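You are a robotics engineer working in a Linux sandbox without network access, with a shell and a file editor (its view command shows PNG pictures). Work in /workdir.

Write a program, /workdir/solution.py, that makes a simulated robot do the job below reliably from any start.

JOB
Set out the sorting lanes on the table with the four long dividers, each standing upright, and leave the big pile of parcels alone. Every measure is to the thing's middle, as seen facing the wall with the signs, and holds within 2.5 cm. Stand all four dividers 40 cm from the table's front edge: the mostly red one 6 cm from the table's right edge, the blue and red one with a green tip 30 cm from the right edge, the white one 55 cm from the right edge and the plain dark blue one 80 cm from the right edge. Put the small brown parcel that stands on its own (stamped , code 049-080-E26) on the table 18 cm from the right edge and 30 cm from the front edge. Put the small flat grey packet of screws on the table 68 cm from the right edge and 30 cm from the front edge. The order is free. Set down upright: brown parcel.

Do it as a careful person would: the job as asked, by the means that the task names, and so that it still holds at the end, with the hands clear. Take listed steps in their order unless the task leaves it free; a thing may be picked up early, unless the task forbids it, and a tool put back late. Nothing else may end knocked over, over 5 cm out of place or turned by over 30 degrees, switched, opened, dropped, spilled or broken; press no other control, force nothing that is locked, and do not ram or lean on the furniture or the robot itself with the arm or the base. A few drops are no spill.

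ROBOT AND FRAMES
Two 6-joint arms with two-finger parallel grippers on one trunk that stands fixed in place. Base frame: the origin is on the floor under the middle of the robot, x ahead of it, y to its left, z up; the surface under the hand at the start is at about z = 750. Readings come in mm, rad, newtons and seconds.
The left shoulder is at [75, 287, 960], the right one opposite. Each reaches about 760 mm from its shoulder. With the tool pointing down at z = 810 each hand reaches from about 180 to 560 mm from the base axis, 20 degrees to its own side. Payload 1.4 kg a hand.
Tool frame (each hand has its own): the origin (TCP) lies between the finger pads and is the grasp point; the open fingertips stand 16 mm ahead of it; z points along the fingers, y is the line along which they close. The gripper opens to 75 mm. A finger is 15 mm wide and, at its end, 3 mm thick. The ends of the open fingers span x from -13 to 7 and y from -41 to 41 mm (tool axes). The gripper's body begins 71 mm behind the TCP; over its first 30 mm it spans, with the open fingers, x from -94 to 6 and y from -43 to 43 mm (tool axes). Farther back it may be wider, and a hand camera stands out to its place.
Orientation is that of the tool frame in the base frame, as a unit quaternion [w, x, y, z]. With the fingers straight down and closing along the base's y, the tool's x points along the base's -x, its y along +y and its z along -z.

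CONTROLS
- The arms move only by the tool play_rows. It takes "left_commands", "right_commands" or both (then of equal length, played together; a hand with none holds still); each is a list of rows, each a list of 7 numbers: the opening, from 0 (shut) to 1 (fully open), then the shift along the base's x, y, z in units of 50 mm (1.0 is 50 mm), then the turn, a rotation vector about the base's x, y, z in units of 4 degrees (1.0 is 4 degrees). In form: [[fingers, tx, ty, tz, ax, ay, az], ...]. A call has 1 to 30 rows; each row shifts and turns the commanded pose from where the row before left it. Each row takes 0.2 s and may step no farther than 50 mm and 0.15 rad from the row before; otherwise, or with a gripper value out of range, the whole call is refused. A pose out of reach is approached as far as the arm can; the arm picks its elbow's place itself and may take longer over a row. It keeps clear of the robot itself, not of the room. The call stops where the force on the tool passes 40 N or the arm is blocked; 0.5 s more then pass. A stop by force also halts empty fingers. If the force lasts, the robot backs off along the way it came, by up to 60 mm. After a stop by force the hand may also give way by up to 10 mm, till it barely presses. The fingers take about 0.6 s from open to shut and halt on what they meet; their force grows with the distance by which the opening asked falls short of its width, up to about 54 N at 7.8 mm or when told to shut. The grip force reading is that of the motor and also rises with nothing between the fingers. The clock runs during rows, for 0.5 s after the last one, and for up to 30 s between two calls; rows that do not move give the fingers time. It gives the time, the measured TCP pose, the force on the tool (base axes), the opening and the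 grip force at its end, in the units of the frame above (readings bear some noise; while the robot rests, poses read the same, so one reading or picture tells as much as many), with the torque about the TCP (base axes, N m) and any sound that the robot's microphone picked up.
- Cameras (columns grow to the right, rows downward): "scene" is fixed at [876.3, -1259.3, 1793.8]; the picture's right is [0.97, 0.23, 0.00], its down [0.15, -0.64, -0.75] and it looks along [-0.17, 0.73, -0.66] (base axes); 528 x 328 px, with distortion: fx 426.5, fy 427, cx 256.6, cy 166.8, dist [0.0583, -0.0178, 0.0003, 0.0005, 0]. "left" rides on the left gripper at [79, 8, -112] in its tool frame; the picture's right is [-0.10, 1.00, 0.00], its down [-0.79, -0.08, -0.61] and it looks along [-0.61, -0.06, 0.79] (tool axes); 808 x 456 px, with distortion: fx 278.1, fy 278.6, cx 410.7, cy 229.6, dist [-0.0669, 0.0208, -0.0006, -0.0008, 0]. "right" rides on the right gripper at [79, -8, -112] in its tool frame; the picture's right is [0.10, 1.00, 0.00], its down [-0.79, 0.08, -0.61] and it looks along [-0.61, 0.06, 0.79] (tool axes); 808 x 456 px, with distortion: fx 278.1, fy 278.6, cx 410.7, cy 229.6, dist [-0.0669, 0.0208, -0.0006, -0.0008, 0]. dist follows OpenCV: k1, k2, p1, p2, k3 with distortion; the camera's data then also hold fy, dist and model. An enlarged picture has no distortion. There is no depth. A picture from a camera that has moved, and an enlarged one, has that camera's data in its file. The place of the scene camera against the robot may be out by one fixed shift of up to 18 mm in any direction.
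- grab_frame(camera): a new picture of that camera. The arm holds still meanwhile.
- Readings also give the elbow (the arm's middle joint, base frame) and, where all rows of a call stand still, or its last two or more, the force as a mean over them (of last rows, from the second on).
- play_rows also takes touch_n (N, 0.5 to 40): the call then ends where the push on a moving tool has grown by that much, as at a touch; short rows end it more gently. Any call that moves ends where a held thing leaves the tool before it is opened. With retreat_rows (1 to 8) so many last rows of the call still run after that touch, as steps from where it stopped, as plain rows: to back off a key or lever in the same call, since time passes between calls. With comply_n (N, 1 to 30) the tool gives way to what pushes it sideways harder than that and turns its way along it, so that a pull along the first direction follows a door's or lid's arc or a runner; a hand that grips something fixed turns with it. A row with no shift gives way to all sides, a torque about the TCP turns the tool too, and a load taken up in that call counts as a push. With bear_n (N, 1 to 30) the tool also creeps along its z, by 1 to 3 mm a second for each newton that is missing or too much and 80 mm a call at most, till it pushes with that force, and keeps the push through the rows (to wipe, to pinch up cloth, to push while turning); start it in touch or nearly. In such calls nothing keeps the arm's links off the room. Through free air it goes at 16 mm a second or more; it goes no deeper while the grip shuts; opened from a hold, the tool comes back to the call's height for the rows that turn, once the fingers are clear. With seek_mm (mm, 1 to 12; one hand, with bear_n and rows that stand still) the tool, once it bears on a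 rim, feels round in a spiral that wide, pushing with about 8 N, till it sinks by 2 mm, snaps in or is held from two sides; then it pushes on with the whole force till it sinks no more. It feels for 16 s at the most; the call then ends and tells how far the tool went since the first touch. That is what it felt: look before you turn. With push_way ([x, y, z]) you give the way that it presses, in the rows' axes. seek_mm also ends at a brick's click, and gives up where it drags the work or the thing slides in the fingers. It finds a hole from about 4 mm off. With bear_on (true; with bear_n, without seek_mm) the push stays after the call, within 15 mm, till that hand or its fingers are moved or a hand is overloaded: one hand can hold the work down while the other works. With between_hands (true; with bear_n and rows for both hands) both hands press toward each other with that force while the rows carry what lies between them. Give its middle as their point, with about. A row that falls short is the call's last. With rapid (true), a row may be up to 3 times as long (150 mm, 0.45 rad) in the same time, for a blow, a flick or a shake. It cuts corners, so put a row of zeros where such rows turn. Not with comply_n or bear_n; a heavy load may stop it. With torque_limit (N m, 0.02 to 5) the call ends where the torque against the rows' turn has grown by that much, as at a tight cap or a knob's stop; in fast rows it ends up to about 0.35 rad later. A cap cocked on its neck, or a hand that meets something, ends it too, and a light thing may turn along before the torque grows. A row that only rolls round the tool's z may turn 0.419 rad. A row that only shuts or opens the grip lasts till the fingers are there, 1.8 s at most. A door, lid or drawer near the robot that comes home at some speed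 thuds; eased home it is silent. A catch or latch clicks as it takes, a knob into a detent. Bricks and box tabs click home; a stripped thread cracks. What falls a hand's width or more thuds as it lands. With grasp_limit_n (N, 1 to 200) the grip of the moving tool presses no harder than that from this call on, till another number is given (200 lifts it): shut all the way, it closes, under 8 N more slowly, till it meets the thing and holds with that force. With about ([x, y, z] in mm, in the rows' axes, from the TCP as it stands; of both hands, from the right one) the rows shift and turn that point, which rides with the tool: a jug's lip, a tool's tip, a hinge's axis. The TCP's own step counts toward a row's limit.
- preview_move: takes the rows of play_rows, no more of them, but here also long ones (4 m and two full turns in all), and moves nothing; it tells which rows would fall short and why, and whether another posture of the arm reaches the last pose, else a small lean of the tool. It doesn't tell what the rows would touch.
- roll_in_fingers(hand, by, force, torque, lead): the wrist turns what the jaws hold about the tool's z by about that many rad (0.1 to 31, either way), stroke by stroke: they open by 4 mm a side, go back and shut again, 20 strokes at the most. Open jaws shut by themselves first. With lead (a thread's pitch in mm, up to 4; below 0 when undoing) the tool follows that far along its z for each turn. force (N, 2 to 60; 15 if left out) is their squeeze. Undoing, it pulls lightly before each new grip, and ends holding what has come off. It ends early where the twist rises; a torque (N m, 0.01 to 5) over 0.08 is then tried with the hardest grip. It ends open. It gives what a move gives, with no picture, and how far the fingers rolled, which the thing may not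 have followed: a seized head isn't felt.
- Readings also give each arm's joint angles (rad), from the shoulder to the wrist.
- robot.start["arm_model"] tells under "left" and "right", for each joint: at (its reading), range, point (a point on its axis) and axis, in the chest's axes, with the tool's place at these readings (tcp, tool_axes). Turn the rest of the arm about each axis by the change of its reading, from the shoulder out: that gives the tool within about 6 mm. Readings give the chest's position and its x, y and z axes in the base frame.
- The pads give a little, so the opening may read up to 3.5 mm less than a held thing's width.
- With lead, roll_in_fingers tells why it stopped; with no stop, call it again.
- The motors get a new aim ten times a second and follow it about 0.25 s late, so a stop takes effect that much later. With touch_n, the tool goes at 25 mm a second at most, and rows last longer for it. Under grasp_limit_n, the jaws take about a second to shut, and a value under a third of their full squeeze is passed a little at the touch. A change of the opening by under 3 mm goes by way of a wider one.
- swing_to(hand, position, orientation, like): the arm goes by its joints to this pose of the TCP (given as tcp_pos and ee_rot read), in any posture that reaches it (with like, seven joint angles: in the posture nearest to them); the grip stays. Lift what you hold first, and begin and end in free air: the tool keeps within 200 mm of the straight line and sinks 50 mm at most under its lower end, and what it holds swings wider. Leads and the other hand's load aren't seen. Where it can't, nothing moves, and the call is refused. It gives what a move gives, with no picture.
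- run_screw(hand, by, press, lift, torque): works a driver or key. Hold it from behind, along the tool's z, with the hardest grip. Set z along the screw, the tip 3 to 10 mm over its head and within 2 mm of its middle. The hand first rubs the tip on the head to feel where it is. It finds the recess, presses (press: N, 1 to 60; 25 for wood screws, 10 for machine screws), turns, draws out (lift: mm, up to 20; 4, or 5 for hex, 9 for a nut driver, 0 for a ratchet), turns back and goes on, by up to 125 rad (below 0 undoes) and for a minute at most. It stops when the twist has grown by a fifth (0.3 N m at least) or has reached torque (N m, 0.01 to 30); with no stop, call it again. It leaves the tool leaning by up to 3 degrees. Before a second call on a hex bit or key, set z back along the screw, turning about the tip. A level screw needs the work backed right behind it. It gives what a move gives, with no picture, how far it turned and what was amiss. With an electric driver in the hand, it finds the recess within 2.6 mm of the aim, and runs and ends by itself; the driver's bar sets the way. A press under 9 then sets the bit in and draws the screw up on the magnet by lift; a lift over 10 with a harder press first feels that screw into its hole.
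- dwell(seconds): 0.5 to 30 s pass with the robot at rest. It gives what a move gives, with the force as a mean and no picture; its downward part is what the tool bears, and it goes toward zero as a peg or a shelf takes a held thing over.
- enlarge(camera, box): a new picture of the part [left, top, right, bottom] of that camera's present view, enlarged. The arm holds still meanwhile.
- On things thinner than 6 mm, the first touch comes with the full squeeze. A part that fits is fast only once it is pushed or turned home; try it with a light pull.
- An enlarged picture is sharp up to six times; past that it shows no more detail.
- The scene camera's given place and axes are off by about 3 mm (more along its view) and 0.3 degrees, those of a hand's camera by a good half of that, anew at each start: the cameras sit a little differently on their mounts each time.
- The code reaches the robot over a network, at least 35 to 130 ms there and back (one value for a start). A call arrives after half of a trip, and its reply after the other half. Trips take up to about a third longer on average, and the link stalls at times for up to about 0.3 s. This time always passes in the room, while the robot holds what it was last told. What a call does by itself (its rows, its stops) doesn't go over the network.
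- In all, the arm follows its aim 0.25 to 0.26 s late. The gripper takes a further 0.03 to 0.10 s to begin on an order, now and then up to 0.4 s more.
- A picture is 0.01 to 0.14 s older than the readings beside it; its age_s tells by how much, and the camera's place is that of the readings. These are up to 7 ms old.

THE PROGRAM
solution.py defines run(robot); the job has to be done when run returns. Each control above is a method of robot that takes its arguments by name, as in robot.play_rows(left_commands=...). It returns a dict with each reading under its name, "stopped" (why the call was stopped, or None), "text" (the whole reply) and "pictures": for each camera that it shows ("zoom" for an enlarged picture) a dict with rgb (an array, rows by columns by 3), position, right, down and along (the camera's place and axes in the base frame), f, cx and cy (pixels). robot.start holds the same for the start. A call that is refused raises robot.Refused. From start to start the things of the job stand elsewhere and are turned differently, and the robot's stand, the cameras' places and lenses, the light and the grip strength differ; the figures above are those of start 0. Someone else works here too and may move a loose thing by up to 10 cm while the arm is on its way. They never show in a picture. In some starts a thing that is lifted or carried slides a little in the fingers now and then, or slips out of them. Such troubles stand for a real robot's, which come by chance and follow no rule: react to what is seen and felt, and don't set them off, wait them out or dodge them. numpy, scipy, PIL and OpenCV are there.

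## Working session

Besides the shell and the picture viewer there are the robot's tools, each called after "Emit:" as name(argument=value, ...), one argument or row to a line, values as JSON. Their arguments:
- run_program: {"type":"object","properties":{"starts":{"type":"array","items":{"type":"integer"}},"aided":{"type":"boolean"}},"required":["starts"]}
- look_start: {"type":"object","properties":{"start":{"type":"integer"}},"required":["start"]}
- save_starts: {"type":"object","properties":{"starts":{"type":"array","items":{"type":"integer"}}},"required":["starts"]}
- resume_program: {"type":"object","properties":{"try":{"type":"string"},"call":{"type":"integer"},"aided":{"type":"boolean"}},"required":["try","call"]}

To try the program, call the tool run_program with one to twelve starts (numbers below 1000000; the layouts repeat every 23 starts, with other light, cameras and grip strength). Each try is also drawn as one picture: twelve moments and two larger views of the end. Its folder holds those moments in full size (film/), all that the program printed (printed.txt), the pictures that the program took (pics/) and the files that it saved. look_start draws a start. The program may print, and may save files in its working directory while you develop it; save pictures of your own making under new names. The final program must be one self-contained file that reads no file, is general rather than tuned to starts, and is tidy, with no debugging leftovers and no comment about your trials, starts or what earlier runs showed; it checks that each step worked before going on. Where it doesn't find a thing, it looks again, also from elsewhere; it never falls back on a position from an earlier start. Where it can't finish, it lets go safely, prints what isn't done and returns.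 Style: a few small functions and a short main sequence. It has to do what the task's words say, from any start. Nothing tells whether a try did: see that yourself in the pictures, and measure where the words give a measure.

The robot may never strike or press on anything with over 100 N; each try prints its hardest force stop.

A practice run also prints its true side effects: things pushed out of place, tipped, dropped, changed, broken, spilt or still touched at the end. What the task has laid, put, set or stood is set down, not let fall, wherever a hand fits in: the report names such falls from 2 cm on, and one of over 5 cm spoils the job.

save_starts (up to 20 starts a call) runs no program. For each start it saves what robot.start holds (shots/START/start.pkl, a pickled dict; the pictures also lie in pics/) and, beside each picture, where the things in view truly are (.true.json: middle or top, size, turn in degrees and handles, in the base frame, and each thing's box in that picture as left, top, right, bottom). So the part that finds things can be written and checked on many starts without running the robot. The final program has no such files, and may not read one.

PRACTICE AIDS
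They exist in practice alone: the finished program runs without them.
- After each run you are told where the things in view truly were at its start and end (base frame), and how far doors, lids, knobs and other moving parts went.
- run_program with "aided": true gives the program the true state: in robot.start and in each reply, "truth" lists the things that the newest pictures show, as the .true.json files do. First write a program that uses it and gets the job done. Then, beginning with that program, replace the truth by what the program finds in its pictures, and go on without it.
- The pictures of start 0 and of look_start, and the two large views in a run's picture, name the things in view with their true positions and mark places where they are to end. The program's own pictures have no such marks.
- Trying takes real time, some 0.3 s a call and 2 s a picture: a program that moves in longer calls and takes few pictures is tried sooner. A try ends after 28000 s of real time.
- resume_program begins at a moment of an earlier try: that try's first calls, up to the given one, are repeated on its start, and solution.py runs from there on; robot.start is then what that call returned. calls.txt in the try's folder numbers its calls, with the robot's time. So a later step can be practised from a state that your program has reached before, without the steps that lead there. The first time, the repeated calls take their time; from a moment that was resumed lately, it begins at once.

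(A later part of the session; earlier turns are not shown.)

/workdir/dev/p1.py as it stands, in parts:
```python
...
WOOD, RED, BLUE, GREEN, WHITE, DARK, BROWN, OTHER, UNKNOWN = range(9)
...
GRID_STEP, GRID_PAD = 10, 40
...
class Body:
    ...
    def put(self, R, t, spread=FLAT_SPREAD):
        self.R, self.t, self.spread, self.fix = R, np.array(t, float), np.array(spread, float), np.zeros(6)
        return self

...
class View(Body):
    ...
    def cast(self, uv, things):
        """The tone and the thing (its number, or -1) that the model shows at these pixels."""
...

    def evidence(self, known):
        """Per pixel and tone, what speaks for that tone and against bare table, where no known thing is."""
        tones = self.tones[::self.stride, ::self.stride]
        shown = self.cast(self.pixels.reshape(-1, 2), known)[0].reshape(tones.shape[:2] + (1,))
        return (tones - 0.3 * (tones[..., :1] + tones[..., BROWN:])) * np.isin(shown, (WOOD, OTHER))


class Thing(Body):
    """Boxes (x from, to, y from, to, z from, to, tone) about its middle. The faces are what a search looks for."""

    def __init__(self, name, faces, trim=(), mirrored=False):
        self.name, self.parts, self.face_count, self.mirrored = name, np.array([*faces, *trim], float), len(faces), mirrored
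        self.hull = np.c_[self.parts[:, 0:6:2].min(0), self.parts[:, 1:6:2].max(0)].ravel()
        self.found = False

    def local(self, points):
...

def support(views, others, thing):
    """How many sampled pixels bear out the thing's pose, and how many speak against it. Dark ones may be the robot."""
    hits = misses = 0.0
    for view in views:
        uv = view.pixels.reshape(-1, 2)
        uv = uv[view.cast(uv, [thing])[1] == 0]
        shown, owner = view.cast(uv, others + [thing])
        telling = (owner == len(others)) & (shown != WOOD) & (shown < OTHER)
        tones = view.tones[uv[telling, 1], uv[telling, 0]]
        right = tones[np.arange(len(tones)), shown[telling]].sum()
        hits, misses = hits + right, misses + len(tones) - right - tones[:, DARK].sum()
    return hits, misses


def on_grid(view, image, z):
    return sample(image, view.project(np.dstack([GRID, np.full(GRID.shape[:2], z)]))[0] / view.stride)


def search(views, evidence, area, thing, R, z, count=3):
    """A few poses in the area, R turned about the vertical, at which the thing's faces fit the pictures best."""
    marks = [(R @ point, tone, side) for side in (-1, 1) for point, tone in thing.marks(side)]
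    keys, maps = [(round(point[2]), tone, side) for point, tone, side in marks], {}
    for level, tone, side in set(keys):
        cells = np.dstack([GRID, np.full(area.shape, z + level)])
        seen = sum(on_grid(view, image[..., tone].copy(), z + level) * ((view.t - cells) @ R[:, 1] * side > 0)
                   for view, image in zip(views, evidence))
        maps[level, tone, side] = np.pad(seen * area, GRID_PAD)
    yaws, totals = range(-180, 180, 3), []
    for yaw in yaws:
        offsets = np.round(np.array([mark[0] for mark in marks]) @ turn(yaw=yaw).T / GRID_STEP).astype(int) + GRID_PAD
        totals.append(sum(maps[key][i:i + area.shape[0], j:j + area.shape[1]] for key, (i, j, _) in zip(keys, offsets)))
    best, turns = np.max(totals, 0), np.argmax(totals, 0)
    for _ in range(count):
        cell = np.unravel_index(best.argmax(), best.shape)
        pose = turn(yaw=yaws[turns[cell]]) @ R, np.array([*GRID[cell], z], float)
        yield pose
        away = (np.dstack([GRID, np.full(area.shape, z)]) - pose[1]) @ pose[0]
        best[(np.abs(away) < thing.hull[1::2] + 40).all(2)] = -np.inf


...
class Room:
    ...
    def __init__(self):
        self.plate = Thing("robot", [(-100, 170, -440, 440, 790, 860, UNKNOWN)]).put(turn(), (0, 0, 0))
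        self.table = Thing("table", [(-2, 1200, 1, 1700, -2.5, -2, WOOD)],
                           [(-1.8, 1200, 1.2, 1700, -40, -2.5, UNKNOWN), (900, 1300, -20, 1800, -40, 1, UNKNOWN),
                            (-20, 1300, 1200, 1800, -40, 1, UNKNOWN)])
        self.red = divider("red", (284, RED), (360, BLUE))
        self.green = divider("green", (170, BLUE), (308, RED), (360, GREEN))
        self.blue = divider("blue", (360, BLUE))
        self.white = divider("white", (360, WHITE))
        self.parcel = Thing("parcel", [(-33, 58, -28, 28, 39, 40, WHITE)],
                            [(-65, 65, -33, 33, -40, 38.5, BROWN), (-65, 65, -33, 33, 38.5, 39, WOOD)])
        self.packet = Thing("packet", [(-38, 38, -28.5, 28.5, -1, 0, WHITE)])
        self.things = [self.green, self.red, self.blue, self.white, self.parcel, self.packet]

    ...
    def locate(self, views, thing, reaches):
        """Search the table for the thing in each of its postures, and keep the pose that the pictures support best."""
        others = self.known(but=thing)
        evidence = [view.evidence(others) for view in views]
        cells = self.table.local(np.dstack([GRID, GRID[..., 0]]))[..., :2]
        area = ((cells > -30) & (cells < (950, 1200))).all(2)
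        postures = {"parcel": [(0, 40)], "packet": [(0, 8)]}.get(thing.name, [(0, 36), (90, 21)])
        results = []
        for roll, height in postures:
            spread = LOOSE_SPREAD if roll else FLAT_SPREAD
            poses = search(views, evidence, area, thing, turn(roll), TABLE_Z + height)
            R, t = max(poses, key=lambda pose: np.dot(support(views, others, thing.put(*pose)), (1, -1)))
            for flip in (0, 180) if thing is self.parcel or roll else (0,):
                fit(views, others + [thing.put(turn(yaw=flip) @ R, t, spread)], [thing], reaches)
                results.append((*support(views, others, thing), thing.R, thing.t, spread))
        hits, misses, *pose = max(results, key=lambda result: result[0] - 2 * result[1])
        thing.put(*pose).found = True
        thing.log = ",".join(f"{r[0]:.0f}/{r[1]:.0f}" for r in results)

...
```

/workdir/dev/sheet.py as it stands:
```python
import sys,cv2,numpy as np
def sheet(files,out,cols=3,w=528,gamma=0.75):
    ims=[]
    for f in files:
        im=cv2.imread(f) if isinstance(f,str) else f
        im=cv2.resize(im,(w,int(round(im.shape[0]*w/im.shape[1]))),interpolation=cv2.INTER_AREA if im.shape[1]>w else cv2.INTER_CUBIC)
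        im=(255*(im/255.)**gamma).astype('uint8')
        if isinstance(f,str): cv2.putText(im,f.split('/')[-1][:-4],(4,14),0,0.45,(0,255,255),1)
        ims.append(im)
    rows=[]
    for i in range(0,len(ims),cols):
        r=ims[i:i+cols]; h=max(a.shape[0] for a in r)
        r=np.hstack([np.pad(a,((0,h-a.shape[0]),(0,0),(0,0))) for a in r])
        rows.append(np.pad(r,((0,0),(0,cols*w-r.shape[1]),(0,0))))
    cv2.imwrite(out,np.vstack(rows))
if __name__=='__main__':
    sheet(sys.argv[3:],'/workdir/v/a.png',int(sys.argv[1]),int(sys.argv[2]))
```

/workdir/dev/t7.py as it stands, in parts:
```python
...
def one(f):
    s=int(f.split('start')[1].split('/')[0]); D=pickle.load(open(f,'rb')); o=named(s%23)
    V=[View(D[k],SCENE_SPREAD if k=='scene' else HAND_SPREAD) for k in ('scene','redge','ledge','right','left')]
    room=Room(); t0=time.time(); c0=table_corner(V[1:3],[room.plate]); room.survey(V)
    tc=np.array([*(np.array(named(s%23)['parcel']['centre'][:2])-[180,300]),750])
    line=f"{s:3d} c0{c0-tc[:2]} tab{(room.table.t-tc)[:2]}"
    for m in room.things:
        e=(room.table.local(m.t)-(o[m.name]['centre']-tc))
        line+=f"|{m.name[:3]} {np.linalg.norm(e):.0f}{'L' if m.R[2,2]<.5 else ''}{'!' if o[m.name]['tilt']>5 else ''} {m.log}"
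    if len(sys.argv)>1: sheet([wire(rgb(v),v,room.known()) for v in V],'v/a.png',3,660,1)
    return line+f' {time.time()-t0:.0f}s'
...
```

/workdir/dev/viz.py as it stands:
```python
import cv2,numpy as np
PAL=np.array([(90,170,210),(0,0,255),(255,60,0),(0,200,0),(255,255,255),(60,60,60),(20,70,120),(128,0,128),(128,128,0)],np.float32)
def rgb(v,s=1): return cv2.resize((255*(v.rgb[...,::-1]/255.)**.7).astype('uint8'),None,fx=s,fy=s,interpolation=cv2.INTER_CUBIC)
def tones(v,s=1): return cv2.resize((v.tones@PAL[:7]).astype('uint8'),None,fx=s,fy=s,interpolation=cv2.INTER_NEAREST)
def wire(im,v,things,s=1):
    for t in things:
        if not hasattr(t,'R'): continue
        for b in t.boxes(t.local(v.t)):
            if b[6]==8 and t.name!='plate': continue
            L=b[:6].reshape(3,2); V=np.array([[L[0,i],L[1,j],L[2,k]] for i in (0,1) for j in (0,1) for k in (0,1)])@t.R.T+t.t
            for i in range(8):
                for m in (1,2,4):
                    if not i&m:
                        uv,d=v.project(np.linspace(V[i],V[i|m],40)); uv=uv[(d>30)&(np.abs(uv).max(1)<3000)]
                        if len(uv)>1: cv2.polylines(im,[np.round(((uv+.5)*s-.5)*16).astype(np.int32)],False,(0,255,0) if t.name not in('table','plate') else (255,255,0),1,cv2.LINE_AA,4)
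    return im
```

View /workdir/v/a.png

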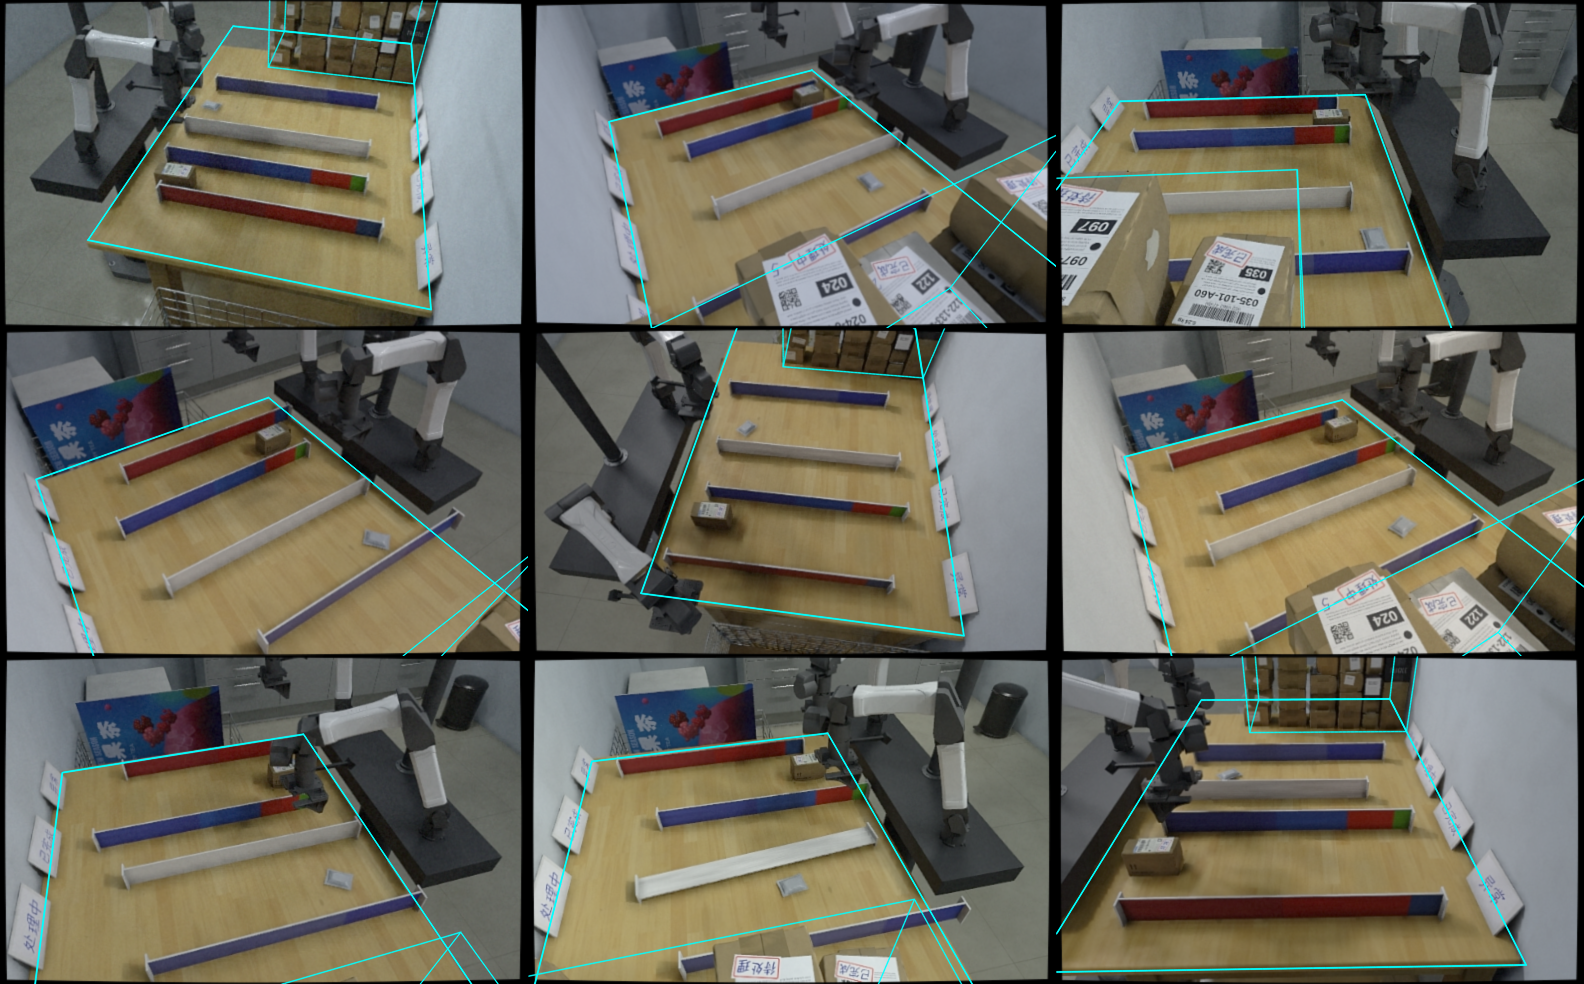

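```bash
cd /workdir; python3 - <<'E'
s=open('dev/p1.py').read()
a=s.index('def support'); b=s.index('def on_grid')
s=s[:a]+'''def support(views, others, thing):
    """How well the pictures bear out the thing's pose: a score, and the share of its pixels that agree."""
    hits, misses = np.zeros(OTHER), 20.0
    for view in views:
        inside = view.cast(view.pixels.reshape(-1, 2), [thing])[1].reshape(view.pixels.shape[:2]) == 0
        uv = view.pixels[cv2.dilate(inside.astype(np.uint8), np.ones((5, 5))) > 0]
        shown, owner = view.cast(uv, others + [thing])
        tones = view.tones[uv[:, 1], uv[:, 0]]
        own, around = (owner == len(others)) & (shown != WOOD) & (shown < OTHER), shown == WOOD
        agree = tones[own, shown[own]]
        hits += np.bincount(shown[own], agree, OTHER)
        misses += (1 - agree - tones[own, DARK]).sum() + tones[around, RED:DARK].sum()
    share = hits.sum() / (hits.sum() + misses)
    return np.sqrt(hits).sum() * share ** 2, share


'''+s[b:]
s=s.replace("maps[level, tone, side] = np.pad(seen * area, GRID_PAD)","maps[level, tone, side] = np.pad((seen - (tone == WHITE) * cv2.blur(seen, (17, 17))) * area, GRID_PAD)")
s=s.replace("np.dot(support(views, others, thing.put(*pose)), (1, -1))","support(views, others, thing.put(*pose))")
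s=s.replace("key=lambda result: result[0] - 2 * result[1]","key=lambda result: result[0]").replace("{r[0]:.0f}/{r[1]:.0f}","{r[0]:.0f}/{r[1]*100:.0f}")
s=s.replace("(-20, 1300, 1200, 1800, -40, 1, UNKNOWN)]","(-20, 1300, 1200, 1800, -40, 1, UNKNOWN), (330, 1100, 1230, 1700, 0, 500, UNKNOWN)]")
open('dev/p1.py','w').write(s)
E
OMP_NUM_THREADS=1 OPENBLAS_NUM_THREADS=1 python3 dev/t7.py
```

```text
  0 c0[  0. -10.] tab[-1.  1.]|gre 1 64/87,16/52,9/40|red 1 29/75,12/53,6/41|blu 1 30/83,4/38,6/43|whi 1 39/89,22/71,22/71|par 2 15/65,13/62|pac 744 12/88 7s
  1 c0[-10.   0.] tab[ 1. -1.]|gre 0 70/87,17/49,7/39|red 1 26/73,6/43,8/48|blu 2 11/52,2/34,3/38|whi 1 38/89,22/68,22/69|par 2 14/63,18/68|pac 856 9/79 6s
  2 c0[-10.  10.] tab[ 2. -7.]|gre 2 55/76,12/42,11/46|red 2 26/72,7/46,6/43|blu 1 30/81,4/35,5/37|whi 1 42/92,28/77,28/77|par 4 25/75,22/71|pac 787 7/74 8s
  3 c0[-10.   0.] tab[ 1. -2.]|gre 1 83/91,14/45,10/44|red 1 27/71,6/36,2/25|blu 1 31/78,4/32,4/33|whi 1 35/88,32/85,16/60|par 3 10/55,13/62|pac 277 13/80 7s
  4 c0[-10.   0.] tab[-4. -2.]|gre 1 56/83,12/47,9/41|red 2 21/69,2/27,2/27|blu 3L! 5/37,41/81,26/70|whi 1 25/84,16/70,16/69|par 2 14/63,16/67|pac 797 11/83 8s
  5 c0[  0. -40.] tab[-11.   4.]|gre 2 58/87,8/43,7/37|red 2 24/72,3/30,2/26|blu 3 30/83,7/45,4/36|whi 678L 24/79,37/88,37/88|par 1 17/66,13/61|pac 300 7/72 7s
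  6 c0[-10.  10.] tab[ 4. -7.]|gre 2 76/89,23/59,7/34|red 2 44/80,12/46,7/39|blu 3 30/83,5/39,7/45|whi 3 41/89,25/72,27/74|par 3 28/75,25/72|pac 3 6/69 7s
  7 c0[  0. -20.] tab[-8. -0.]|gre 4 59/84,13/48,9/39|red 4 37/80,7/42,6/39|blu 4 27/82,10/54,2/30|whi 574L 31/86,40/90,39/90|par 2 15/64,13/60|pac 5 8/73 7s
  8 c0[-10. -30.] tab[-0. -4.]|gre 1 53/83,7/35,9/43|red 1 30/75,2/25,1/22|blu 2 30/84,9/51,10/54|whi 1 32/87,13/59,16/63|par 3 24/74,22/73|pac 796 9/76 7s
  9 c0[-10. -10.] tab[-2. -1.]|gre 2 56/81,9/38,12/47|red 2 34/77,11/50,6/42|blu 5 29/82,4/35,5/39|whi 3 42/91,36/89,38/89|par 0 17/68,21/74|pac 351 15/84 7s
 10 c0[0. 0.] tab[-2.  1.]|gre 1 68/87,8/38,6/37|red 0 37/80,7/40,5/37|blu 1 22/72,4/41,4/43|whi 1 36/89,6/40,15/59|par 3 25/75,24/74|pac 356 13/88 7s
 11 c0[-10. -20.] tab[-2. -3.]|gre 2 58/82,9/39,8/40|red 3 22/69,1/20,0/14|blu 1 26/80,4/34,2/25|whi 1 28/85,10/55,13/59|par 1 27/77,23/73|pac 855 10/87 8s
 12 c0[-10. -11.] tab[-3. -2.]|gre 4 86/91,20/54,13/42|red 3L! 2/27,21/65,17/60|blu 6 27/82,9/53,3/35|whi 3 36/88,33/87,34/88|par 2 17/66,20/70|pac 543 15/89 7s
 19 c0[-20.   0.] tab[ 1. -7.]|gre 1 65/84,11/40,6/37|red 1 23/69,2/29,3/32|blu 1 16/65,1/18,1/18|whi 75L! 11/50,41/88,41/88|par 2 19/70,16/66|pac 807 7/74 8s
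 20 c0[-10. -10.] tab[-7. -0.]|gre 1 66/89,9/39,3/29|red 1 27/74,1/17,4/34|blu 2 23/72,2/27,1/21|whi 1 37/89,18/72,16/69|par 2 18/70,15/65|pac 871 10/81 9s
 21 c0[-10. -10.] tab[-3.  1.]|gre 2 87/92,16/49,11/41|red 0 37/78,4/32,4/30|blu 2 35/85,7/44,6/41|whi 3L! 20/67,37/89,37/88|par 1 23/72,19/68|pac 1 5/65 9s
 22 c0[0. 0.] tab[ 0. -1.]|gre 0 56/82,28/63,3/27|red 1 33/79,8/45,3/32|blu 1 31/81,4/33,6/41|whi 1 30/85,14/63,15/65|par 2 20/72,16/67|pac 2 14/85 8s
 27 c0[-10.   0.] tab[-2. -3.]|gre 1 49/80,19/60,14/52|red 1 20/72,3/37,2/31|blu 182L! 4/35,27/73,21/67|whi 0 21/76,9/53,9/50|par 3 15/65,13/62|pac 796 10/83 8s
 36 c0[-20. -20.] tab[-1.  0.]|gre 3 61/81,7/34,8/38|red 3 14/56,1/18,0/15|blu 3 30/81,8/46,5/38|whi 2 32/85,32/83,32/83|par 1 20/74,16/68|pac 446 15/87 8s
 44 c0[-10. -10.] tab[-5.  1.]|gre 1 88/92,23/54,9/41|red 2 35/79,18/61,4/37|blu 1 25/72,2/26,1/21|whi 2L! 20/64,43/91,43/91|par 2 17/65,14/60|pac 508 14/87 9s
 58 c0[-10.  -1.] tab[-1. -4.]|gre 1 84/92,11/42,10/44|red 3L! 5/37,25/72,25/70|blu 3 19/69,3/40,4/40|whi 29 36/88,25/75,32/87|par 2 17/67,20/71|pac 424 10/80 8s
 73 c0[-10.   0.] tab[-5. -4.]|gre 1 58/81,21/54,9/43|red 3 28/75,15/59,3/34|blu 10L! 5/35,27/66,20/59|whi 1 25/75,20/70,16/64|par 2 16/67,15/64|pac 793 11/85 7s
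```

```bash
cd /workdir; grep -n "0.3 \* (tones" dev/p1.py; python3 - <<'E'
s=open('dev/p1.py').read()
a=s.index('    def evidence'); b=s.index('class Thing')
s=s[:a]+'''    def evidence(self, known):
        """Per sampled pixel, what speaks for each tone where no known thing is. White counts over the table only."""
        tones = self.tones[::self.stride, ::self.stride]
        shown = self.cast(self.pixels.reshape(-1, 2), known)[0].reshape(tones.shape[:2] + (1,))
        free = (shown == WOOD) | (shown == OTHER) & (np.arange(OTHER) != WHITE)
        return (tones - 0.4 * (tones[..., :1] + tones[..., BROWN:])) * free


'''+s[b:]
s=s.replace('''        agree = tones[own, shown[own]]
''','''        own &= (shown != WHITE) | (view.cast(uv, others)[0] < OTHER)
        agree = tones[own, shown[own]]
''')
s=s.replace('''                results.append((*support(views, others, thing), thing.R, thing.t, spread))''','''                if np.linalg.norm(thing.fix[3:]) < 0.5:
                    results.append((*support(views, others, thing), thing.R, thing.t, spread))''')
open('dev/p1.py','w').write(s)
E
OMP_NUM_THREADS=1 OPENBLAS_NUM_THREADS=1 python3 dev/t7.py
```

```text
96:        return (tones - 0.3 * (tones[..., :1] + tones[..., BROWN:])) * np.isin(shown, (WOOD, OTHER))
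  0 c0[  0. -10.] tab[-1.  1.]|gre 1 64/87,16/52,9/40|red 1 29/75,12/52,6/41|blu 1 29/83,8/50,4/38|whi 1 39/89,22/71,22/71|par 2 15/65,13/62|pac 2 11/81 7s
  1 c0[-10.   0.] tab[0. 1.]|gre 1 70/87,17/49,8/40|red 1 26/73,6/43,8/48|blu 1 10/51,1/32,2/34|whi 1 38/89,21/68,22/69|par 3 18/68,14/63|pac 1 7/76 7s
  2 c0[-10.  10.] tab[-1. -6.]|gre 1 55/76,12/42,11/46|red 1 26/72,7/46,5/43|blu 1 30/81,4/35,5/37|whi 1 42/92,28/77,28/77|par 2 25/75,22/71|pac 2 10/79 7s
  3 c0[-10.   0.] tab[ 0. -2.]|gre 1 80/91,14/45,9/42|red 1 26/70,5/35,1/18|blu 2 30/78,4/32,4/33|whi 2 34/88,19/68,20/69|par 3 13/62,10/55|pac 1 12/80 8s
  4 c0[-10.   0.] tab[-4. -0.]|gre 1 56/83,12/47,9/41|red 2 20/68,3/38,0/1|blu 2L! 5/37,41/81,26/70|whi 1 25/84,16/70,15/69|par 2 14/63,16/67|pac 3 6/72 7s
  5 c0[  0. -40.] tab[-11.   3.]|gre 3 59/88,9/43,7/37|red 2 24/72,2/26,1/24|blu 4 28/82,6/45,5/40|whi 3 27/84,7/47,6/44|par 1 16/66,13/61|pac 3 7/74 7s
  6 c0[-10.  10.] tab[ 4. -7.]|gre 2 75/89,23/59,7/34|red 2 43/80,11/46,7/38|blu 3 30/83,4/39,6/45|whi 3 41/89,25/72,26/74|par 3 28/75,25/72|pac 3 6/69 7s
  7 c0[  0. -20.] tab[-7. -2.]|gre 4 59/84,13/48,8/39|red 3 36/80,7/42,6/39|blu 4 27/82,10/55,2/29|whi 4 32/87,19/71,20/72|par 0 15/64,13/61|pac 5 8/73 7s
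  8 c0[-10. -30.] tab[-1. -3.]|gre 2 54/83,7/35,9/43|red 1 29/74,0/15,1/20|blu 3 30/84,9/51,10/54|whi 1 32/86,13/59,16/63|par 3 24/74,22/73|pac 3 7/72 7s
  9 c0[-10. -10.] tab[-1.  0.]|gre 1 56/81,9/39,12/47|red 1 34/77,11/50,5/40|blu 3 27/81,3/34,4/38|whi 2 41/90,25/74,25/73|par 2 17/68,21/74|pac 3 8/75 7s
 10 c0[0. 0.] tab[-2.  1.]|gre 1 68/87,8/38,6/37|red 0 37/80,7/40,5/37|blu 1 20/71,3/40,3/42|whi 1 35/89,21/70,17/63|par 3 25/75,24/74|pac 1 11/82 8s
 11 c0[-10. -20.] tab[-2. -3.]|gre 2 58/82,9/39,8/40|red 2 21/68,1/18,0/10|blu 1 25/79,3/33,1/24|whi 1 28/85,10/55,13/59|par 1 27/77,23/73|pac 0 4/60 8s
 12 c0[-10. -11.] tab[ 0. -2.]|gre 2 83/91,18/53,10/39|red 2L! 2/26,20/64,17/59|blu 4 26/82,8/51,3/36|whi 25 34/87,17/64,19/66|par 2 17/66,20/70|pac 3 4/63 9s
 19 c0[-20.   0.] tab[ 1. -7.]|gre 1 64/84,11/40,6/37|red 1 23/69,2/29,3/31|blu 1 16/65,2/34,1/30|whi 76L! 11/50,41/88,40/87|par 2 16/66,19/70|pac 1 9/77 9s
 20 c0[-10. -10.] tab[-7. -0.]|gre 2 66/89,10/42,3/32|red 1 27/74,0/0,4/38|blu 2 25/75,2/34,2/36|whi 2 36/89,20/68,15/62|par 2 18/70,16/65|pac 1 8/74 7s
 21 c0[-10. -10.] tab[-3.  1.]|gre 2 87/92,16/49,10/39|red 0 35/78,4/31,3/30|blu 2 33/84,6/43,5/40|whi 3L! 20/67,37/89,37/89|par 1 19/68,23/72|pac 1 5/65 7s
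 22 c0[0. 0.] tab[ 0. -1.]|gre 0 56/82,28/63,3/27|red 1 32/79,8/45,3/32|blu 1 31/81,4/33,6/41|whi 1 29/85,14/63,15/65|par 2 20/72,16/67|pac 2 14/85 6s
 27 c0[-10.   0.] tab[-2. -2.]|gre 1 49/80,19/60,14/51|red 1 19/71,3/36,2/30|blu 6L! 4/35,32/73,24/66|whi 1 21/79,9/53,8/53|par 3 15/65,13/62|pac 2 7/76 7s
 36 c0[-20. -20.] tab[ 4. -1.]|gre 1 59/80,8/37,7/34|red 1 13/56,1/16,0/15|blu 3 31/82,6/42,5/38|whi 1 33/87,9/50,14/59|par 3 20/74,16/68|pac 1 4/64 7s
 44 c0[-10. -10.] tab[-5.  1.]|gre 1 88/92,23/54,9/41|red 2 33/78,17/62,4/36|blu 2 23/70,2/25,1/24|whi 2L! 20/64,43/91,43/91|par 2 17/65,14/60|pac 2 7/71 7s
 58 c0[-10.  -1.] tab[-2. -4.]|gre 1 82/92,13/44,9/43|red 3L! 5/37,25/72,25/70|blu 3 19/69,3/39,3/39|whi 3 35/88,15/60,8/47|par 2 20/71,17/67|pac 3 7/72 7s
 73 c0[-10.   0.] tab[-5. -4.]|gre 2 58/81,21/54,9/43|red 3 27/74,15/59,3/33|blu 78L! 4/34,24/63,18/58|whi 1 24/74,20/69,16/64|par 2 16/67,14/63|pac 4 8/73 8s
```

```bash
cd /workdir; export OMP_NUM_THREADS=1 OPENBLAS_NUM_THREADS=1; sed -i "s#for v in V\],'v/a.png',3,660,1)#for v in (V[0],V[2],V[4])],'v/a.png',3,660,1)#" dev/t7.py; for s in 12 19 73; do python3 dev/t7.py $s >/dev/null; cp v/a.png v/s$s.png; done; python3 dev/sheet.py 1 1980 v/s12.png v/s19.png v/s73.png
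```

```text
(no output)
```

View /workdir/v/a.png

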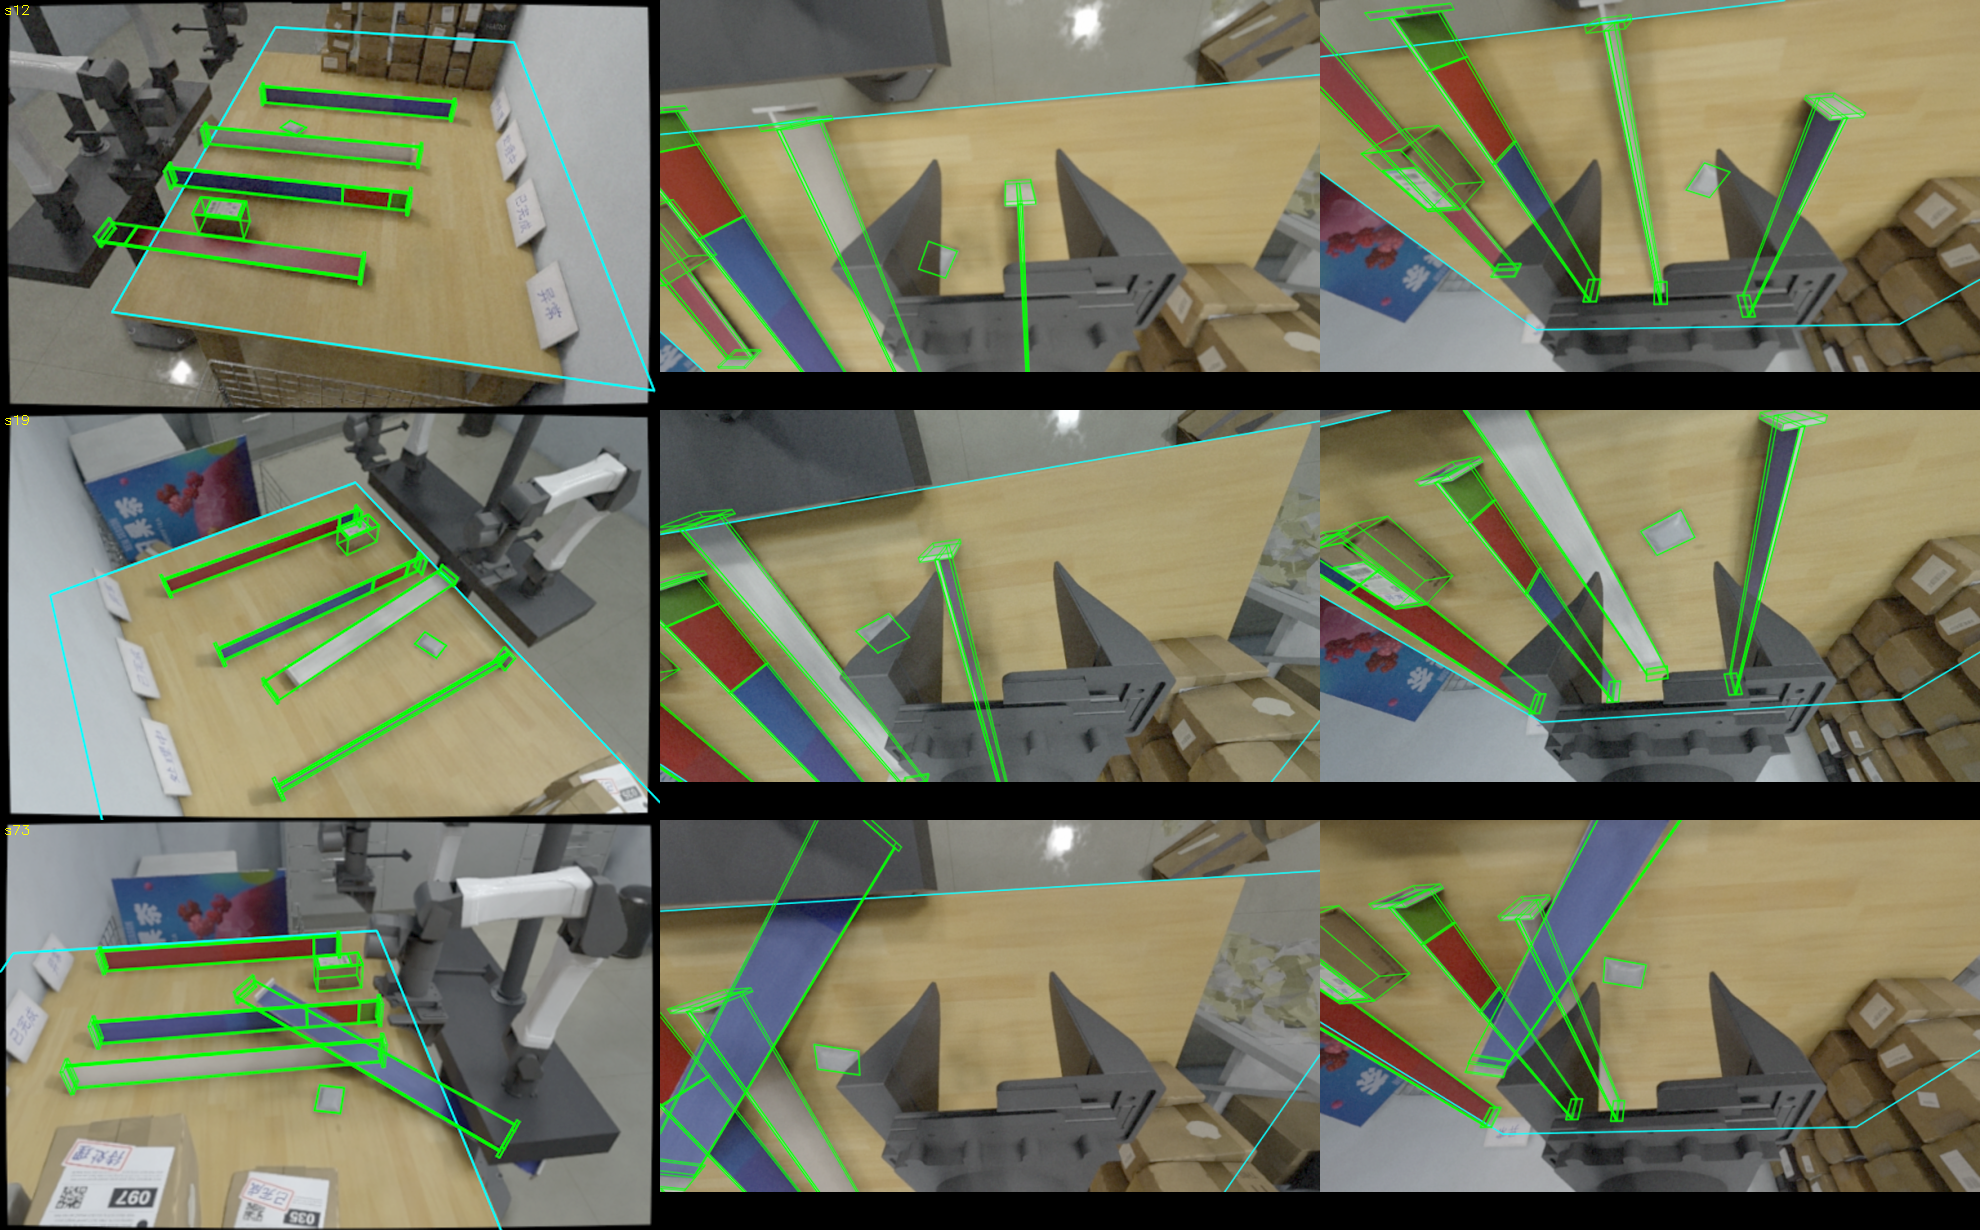

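```bash
cd /workdir; python3 - <<'E'
s=open('dev/p1.py').read()
s=s.replace('''        thing.put(*pose).found = True
''','''        R, t, spread = pose
        if thing.mirrored:
            for step in (30, 8):
                t = max((t + R[:, 0] * step * k for k in range(-3, 4)), key=lambda t: support(views, others, thing.put(R, t)))
        thing.put(R, t, spread).found = True
''')
open('dev/p1.py','w').write(s)
E
OMP_NUM_THREADS=1 OPENBLAS_NUM_THREADS=1 python3 dev/t7.py | sed -E 's/ [0-9]+\/[0-9,\/]+//g'
```

```text
  0 c0[  0. -10.] tab[-1.  1.]|gre 1|red 1|blu 1|whi 1|par 2|pac 2 10s
  1 c0[-10.   0.] tab[0. 1.]|gre 1|red 1|blu 1|whi 1|par 3|pac 1 11s
  2 c0[-10.  10.] tab[-1. -6.]|gre 1|red 1|blu 1|whi 1|par 2|pac 2 12s
  3 c0[-10.   0.] tab[ 0. -2.]|gre 1|red 1|blu 2|whi 2|par 3|pac 1 10s
  4 c0[-10.   0.] tab[-4. -1.]|gre 1|red 2|blu 2L!|whi 1|par 2|pac 3 9s
  5 c0[  0. -40.] tab[-11.   3.]|gre 3|red 2|blu 4|whi 3|par 1|pac 3 9s
  6 c0[-10.  10.] tab[ 4. -7.]|gre 2|red 2|blu 3|whi 3|par 3|pac 3 11s
  7 c0[  0. -20.] tab[-7. -2.]|gre 3|red 3|blu 4|whi 4|par 0|pac 4 11s
  8 c0[-10. -30.] tab[-1. -3.]|gre 2|red 1|blu 3|whi 1|par 3|pac 3 10s
  9 c0[-10. -10.] tab[-1.  0.]|gre 1|red 1|blu 3|whi 2|par 2|pac 3 10s
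 10 c0[0. 0.] tab[-2.  1.]|gre 1|red 0|blu 1|whi 1|par 3|pac 1 10s
 11 c0[-10. -20.] tab[-2. -3.]|gre 2|red 2|blu 1|whi 1|par 1|pac 0 9s
 12 c0[-10. -11.] tab[ 1. -2.]|gre 1|red 2L!|blu 3|whi 2|par 2|pac 2 8s
 19 c0[-20.   0.] tab[ 1. -7.]|gre 1|red 1|blu 1|whi 4L!|par 2|pac 1 9s
 20 c0[-10. -10.] tab[-7. -0.]|gre 2|red 1|blu 2|whi 2|par 2|pac 1 9s
 21 c0[-10. -10.] tab[-3.  1.]|gre 2|red 0|blu 2|whi 3L!|par 1|pac 1 10s
 22 c0[0. 0.] tab[ 0. -1.]|gre 0|red 1|blu 1|whi 1|par 2|pac 2 11s
 27 c0[-10.   0.] tab[-2. -2.]|gre 1|red 1|blu 6L!|whi 1|par 3|pac 2 11s
 36 c0[-20. -20.] tab[ 4. -1.]|gre 1|red 1|blu 3|whi 1|par 3|pac 1 11s
 44 c0[-10. -10.] tab[-5.  1.]|gre 1|red 2|blu 2|whi 2L!|par 2|pac 2 11s
 58 c0[-10.  -1.] tab[-2. -4.]|gre 1|red 3L!|blu 3|whi 3|par 2|pac 3 12s
 73 c0[-10.   0.] tab[-5. -3.]|gre 1|red 3|blu 14L!|whi 0|par 2|pac 3 10s
```

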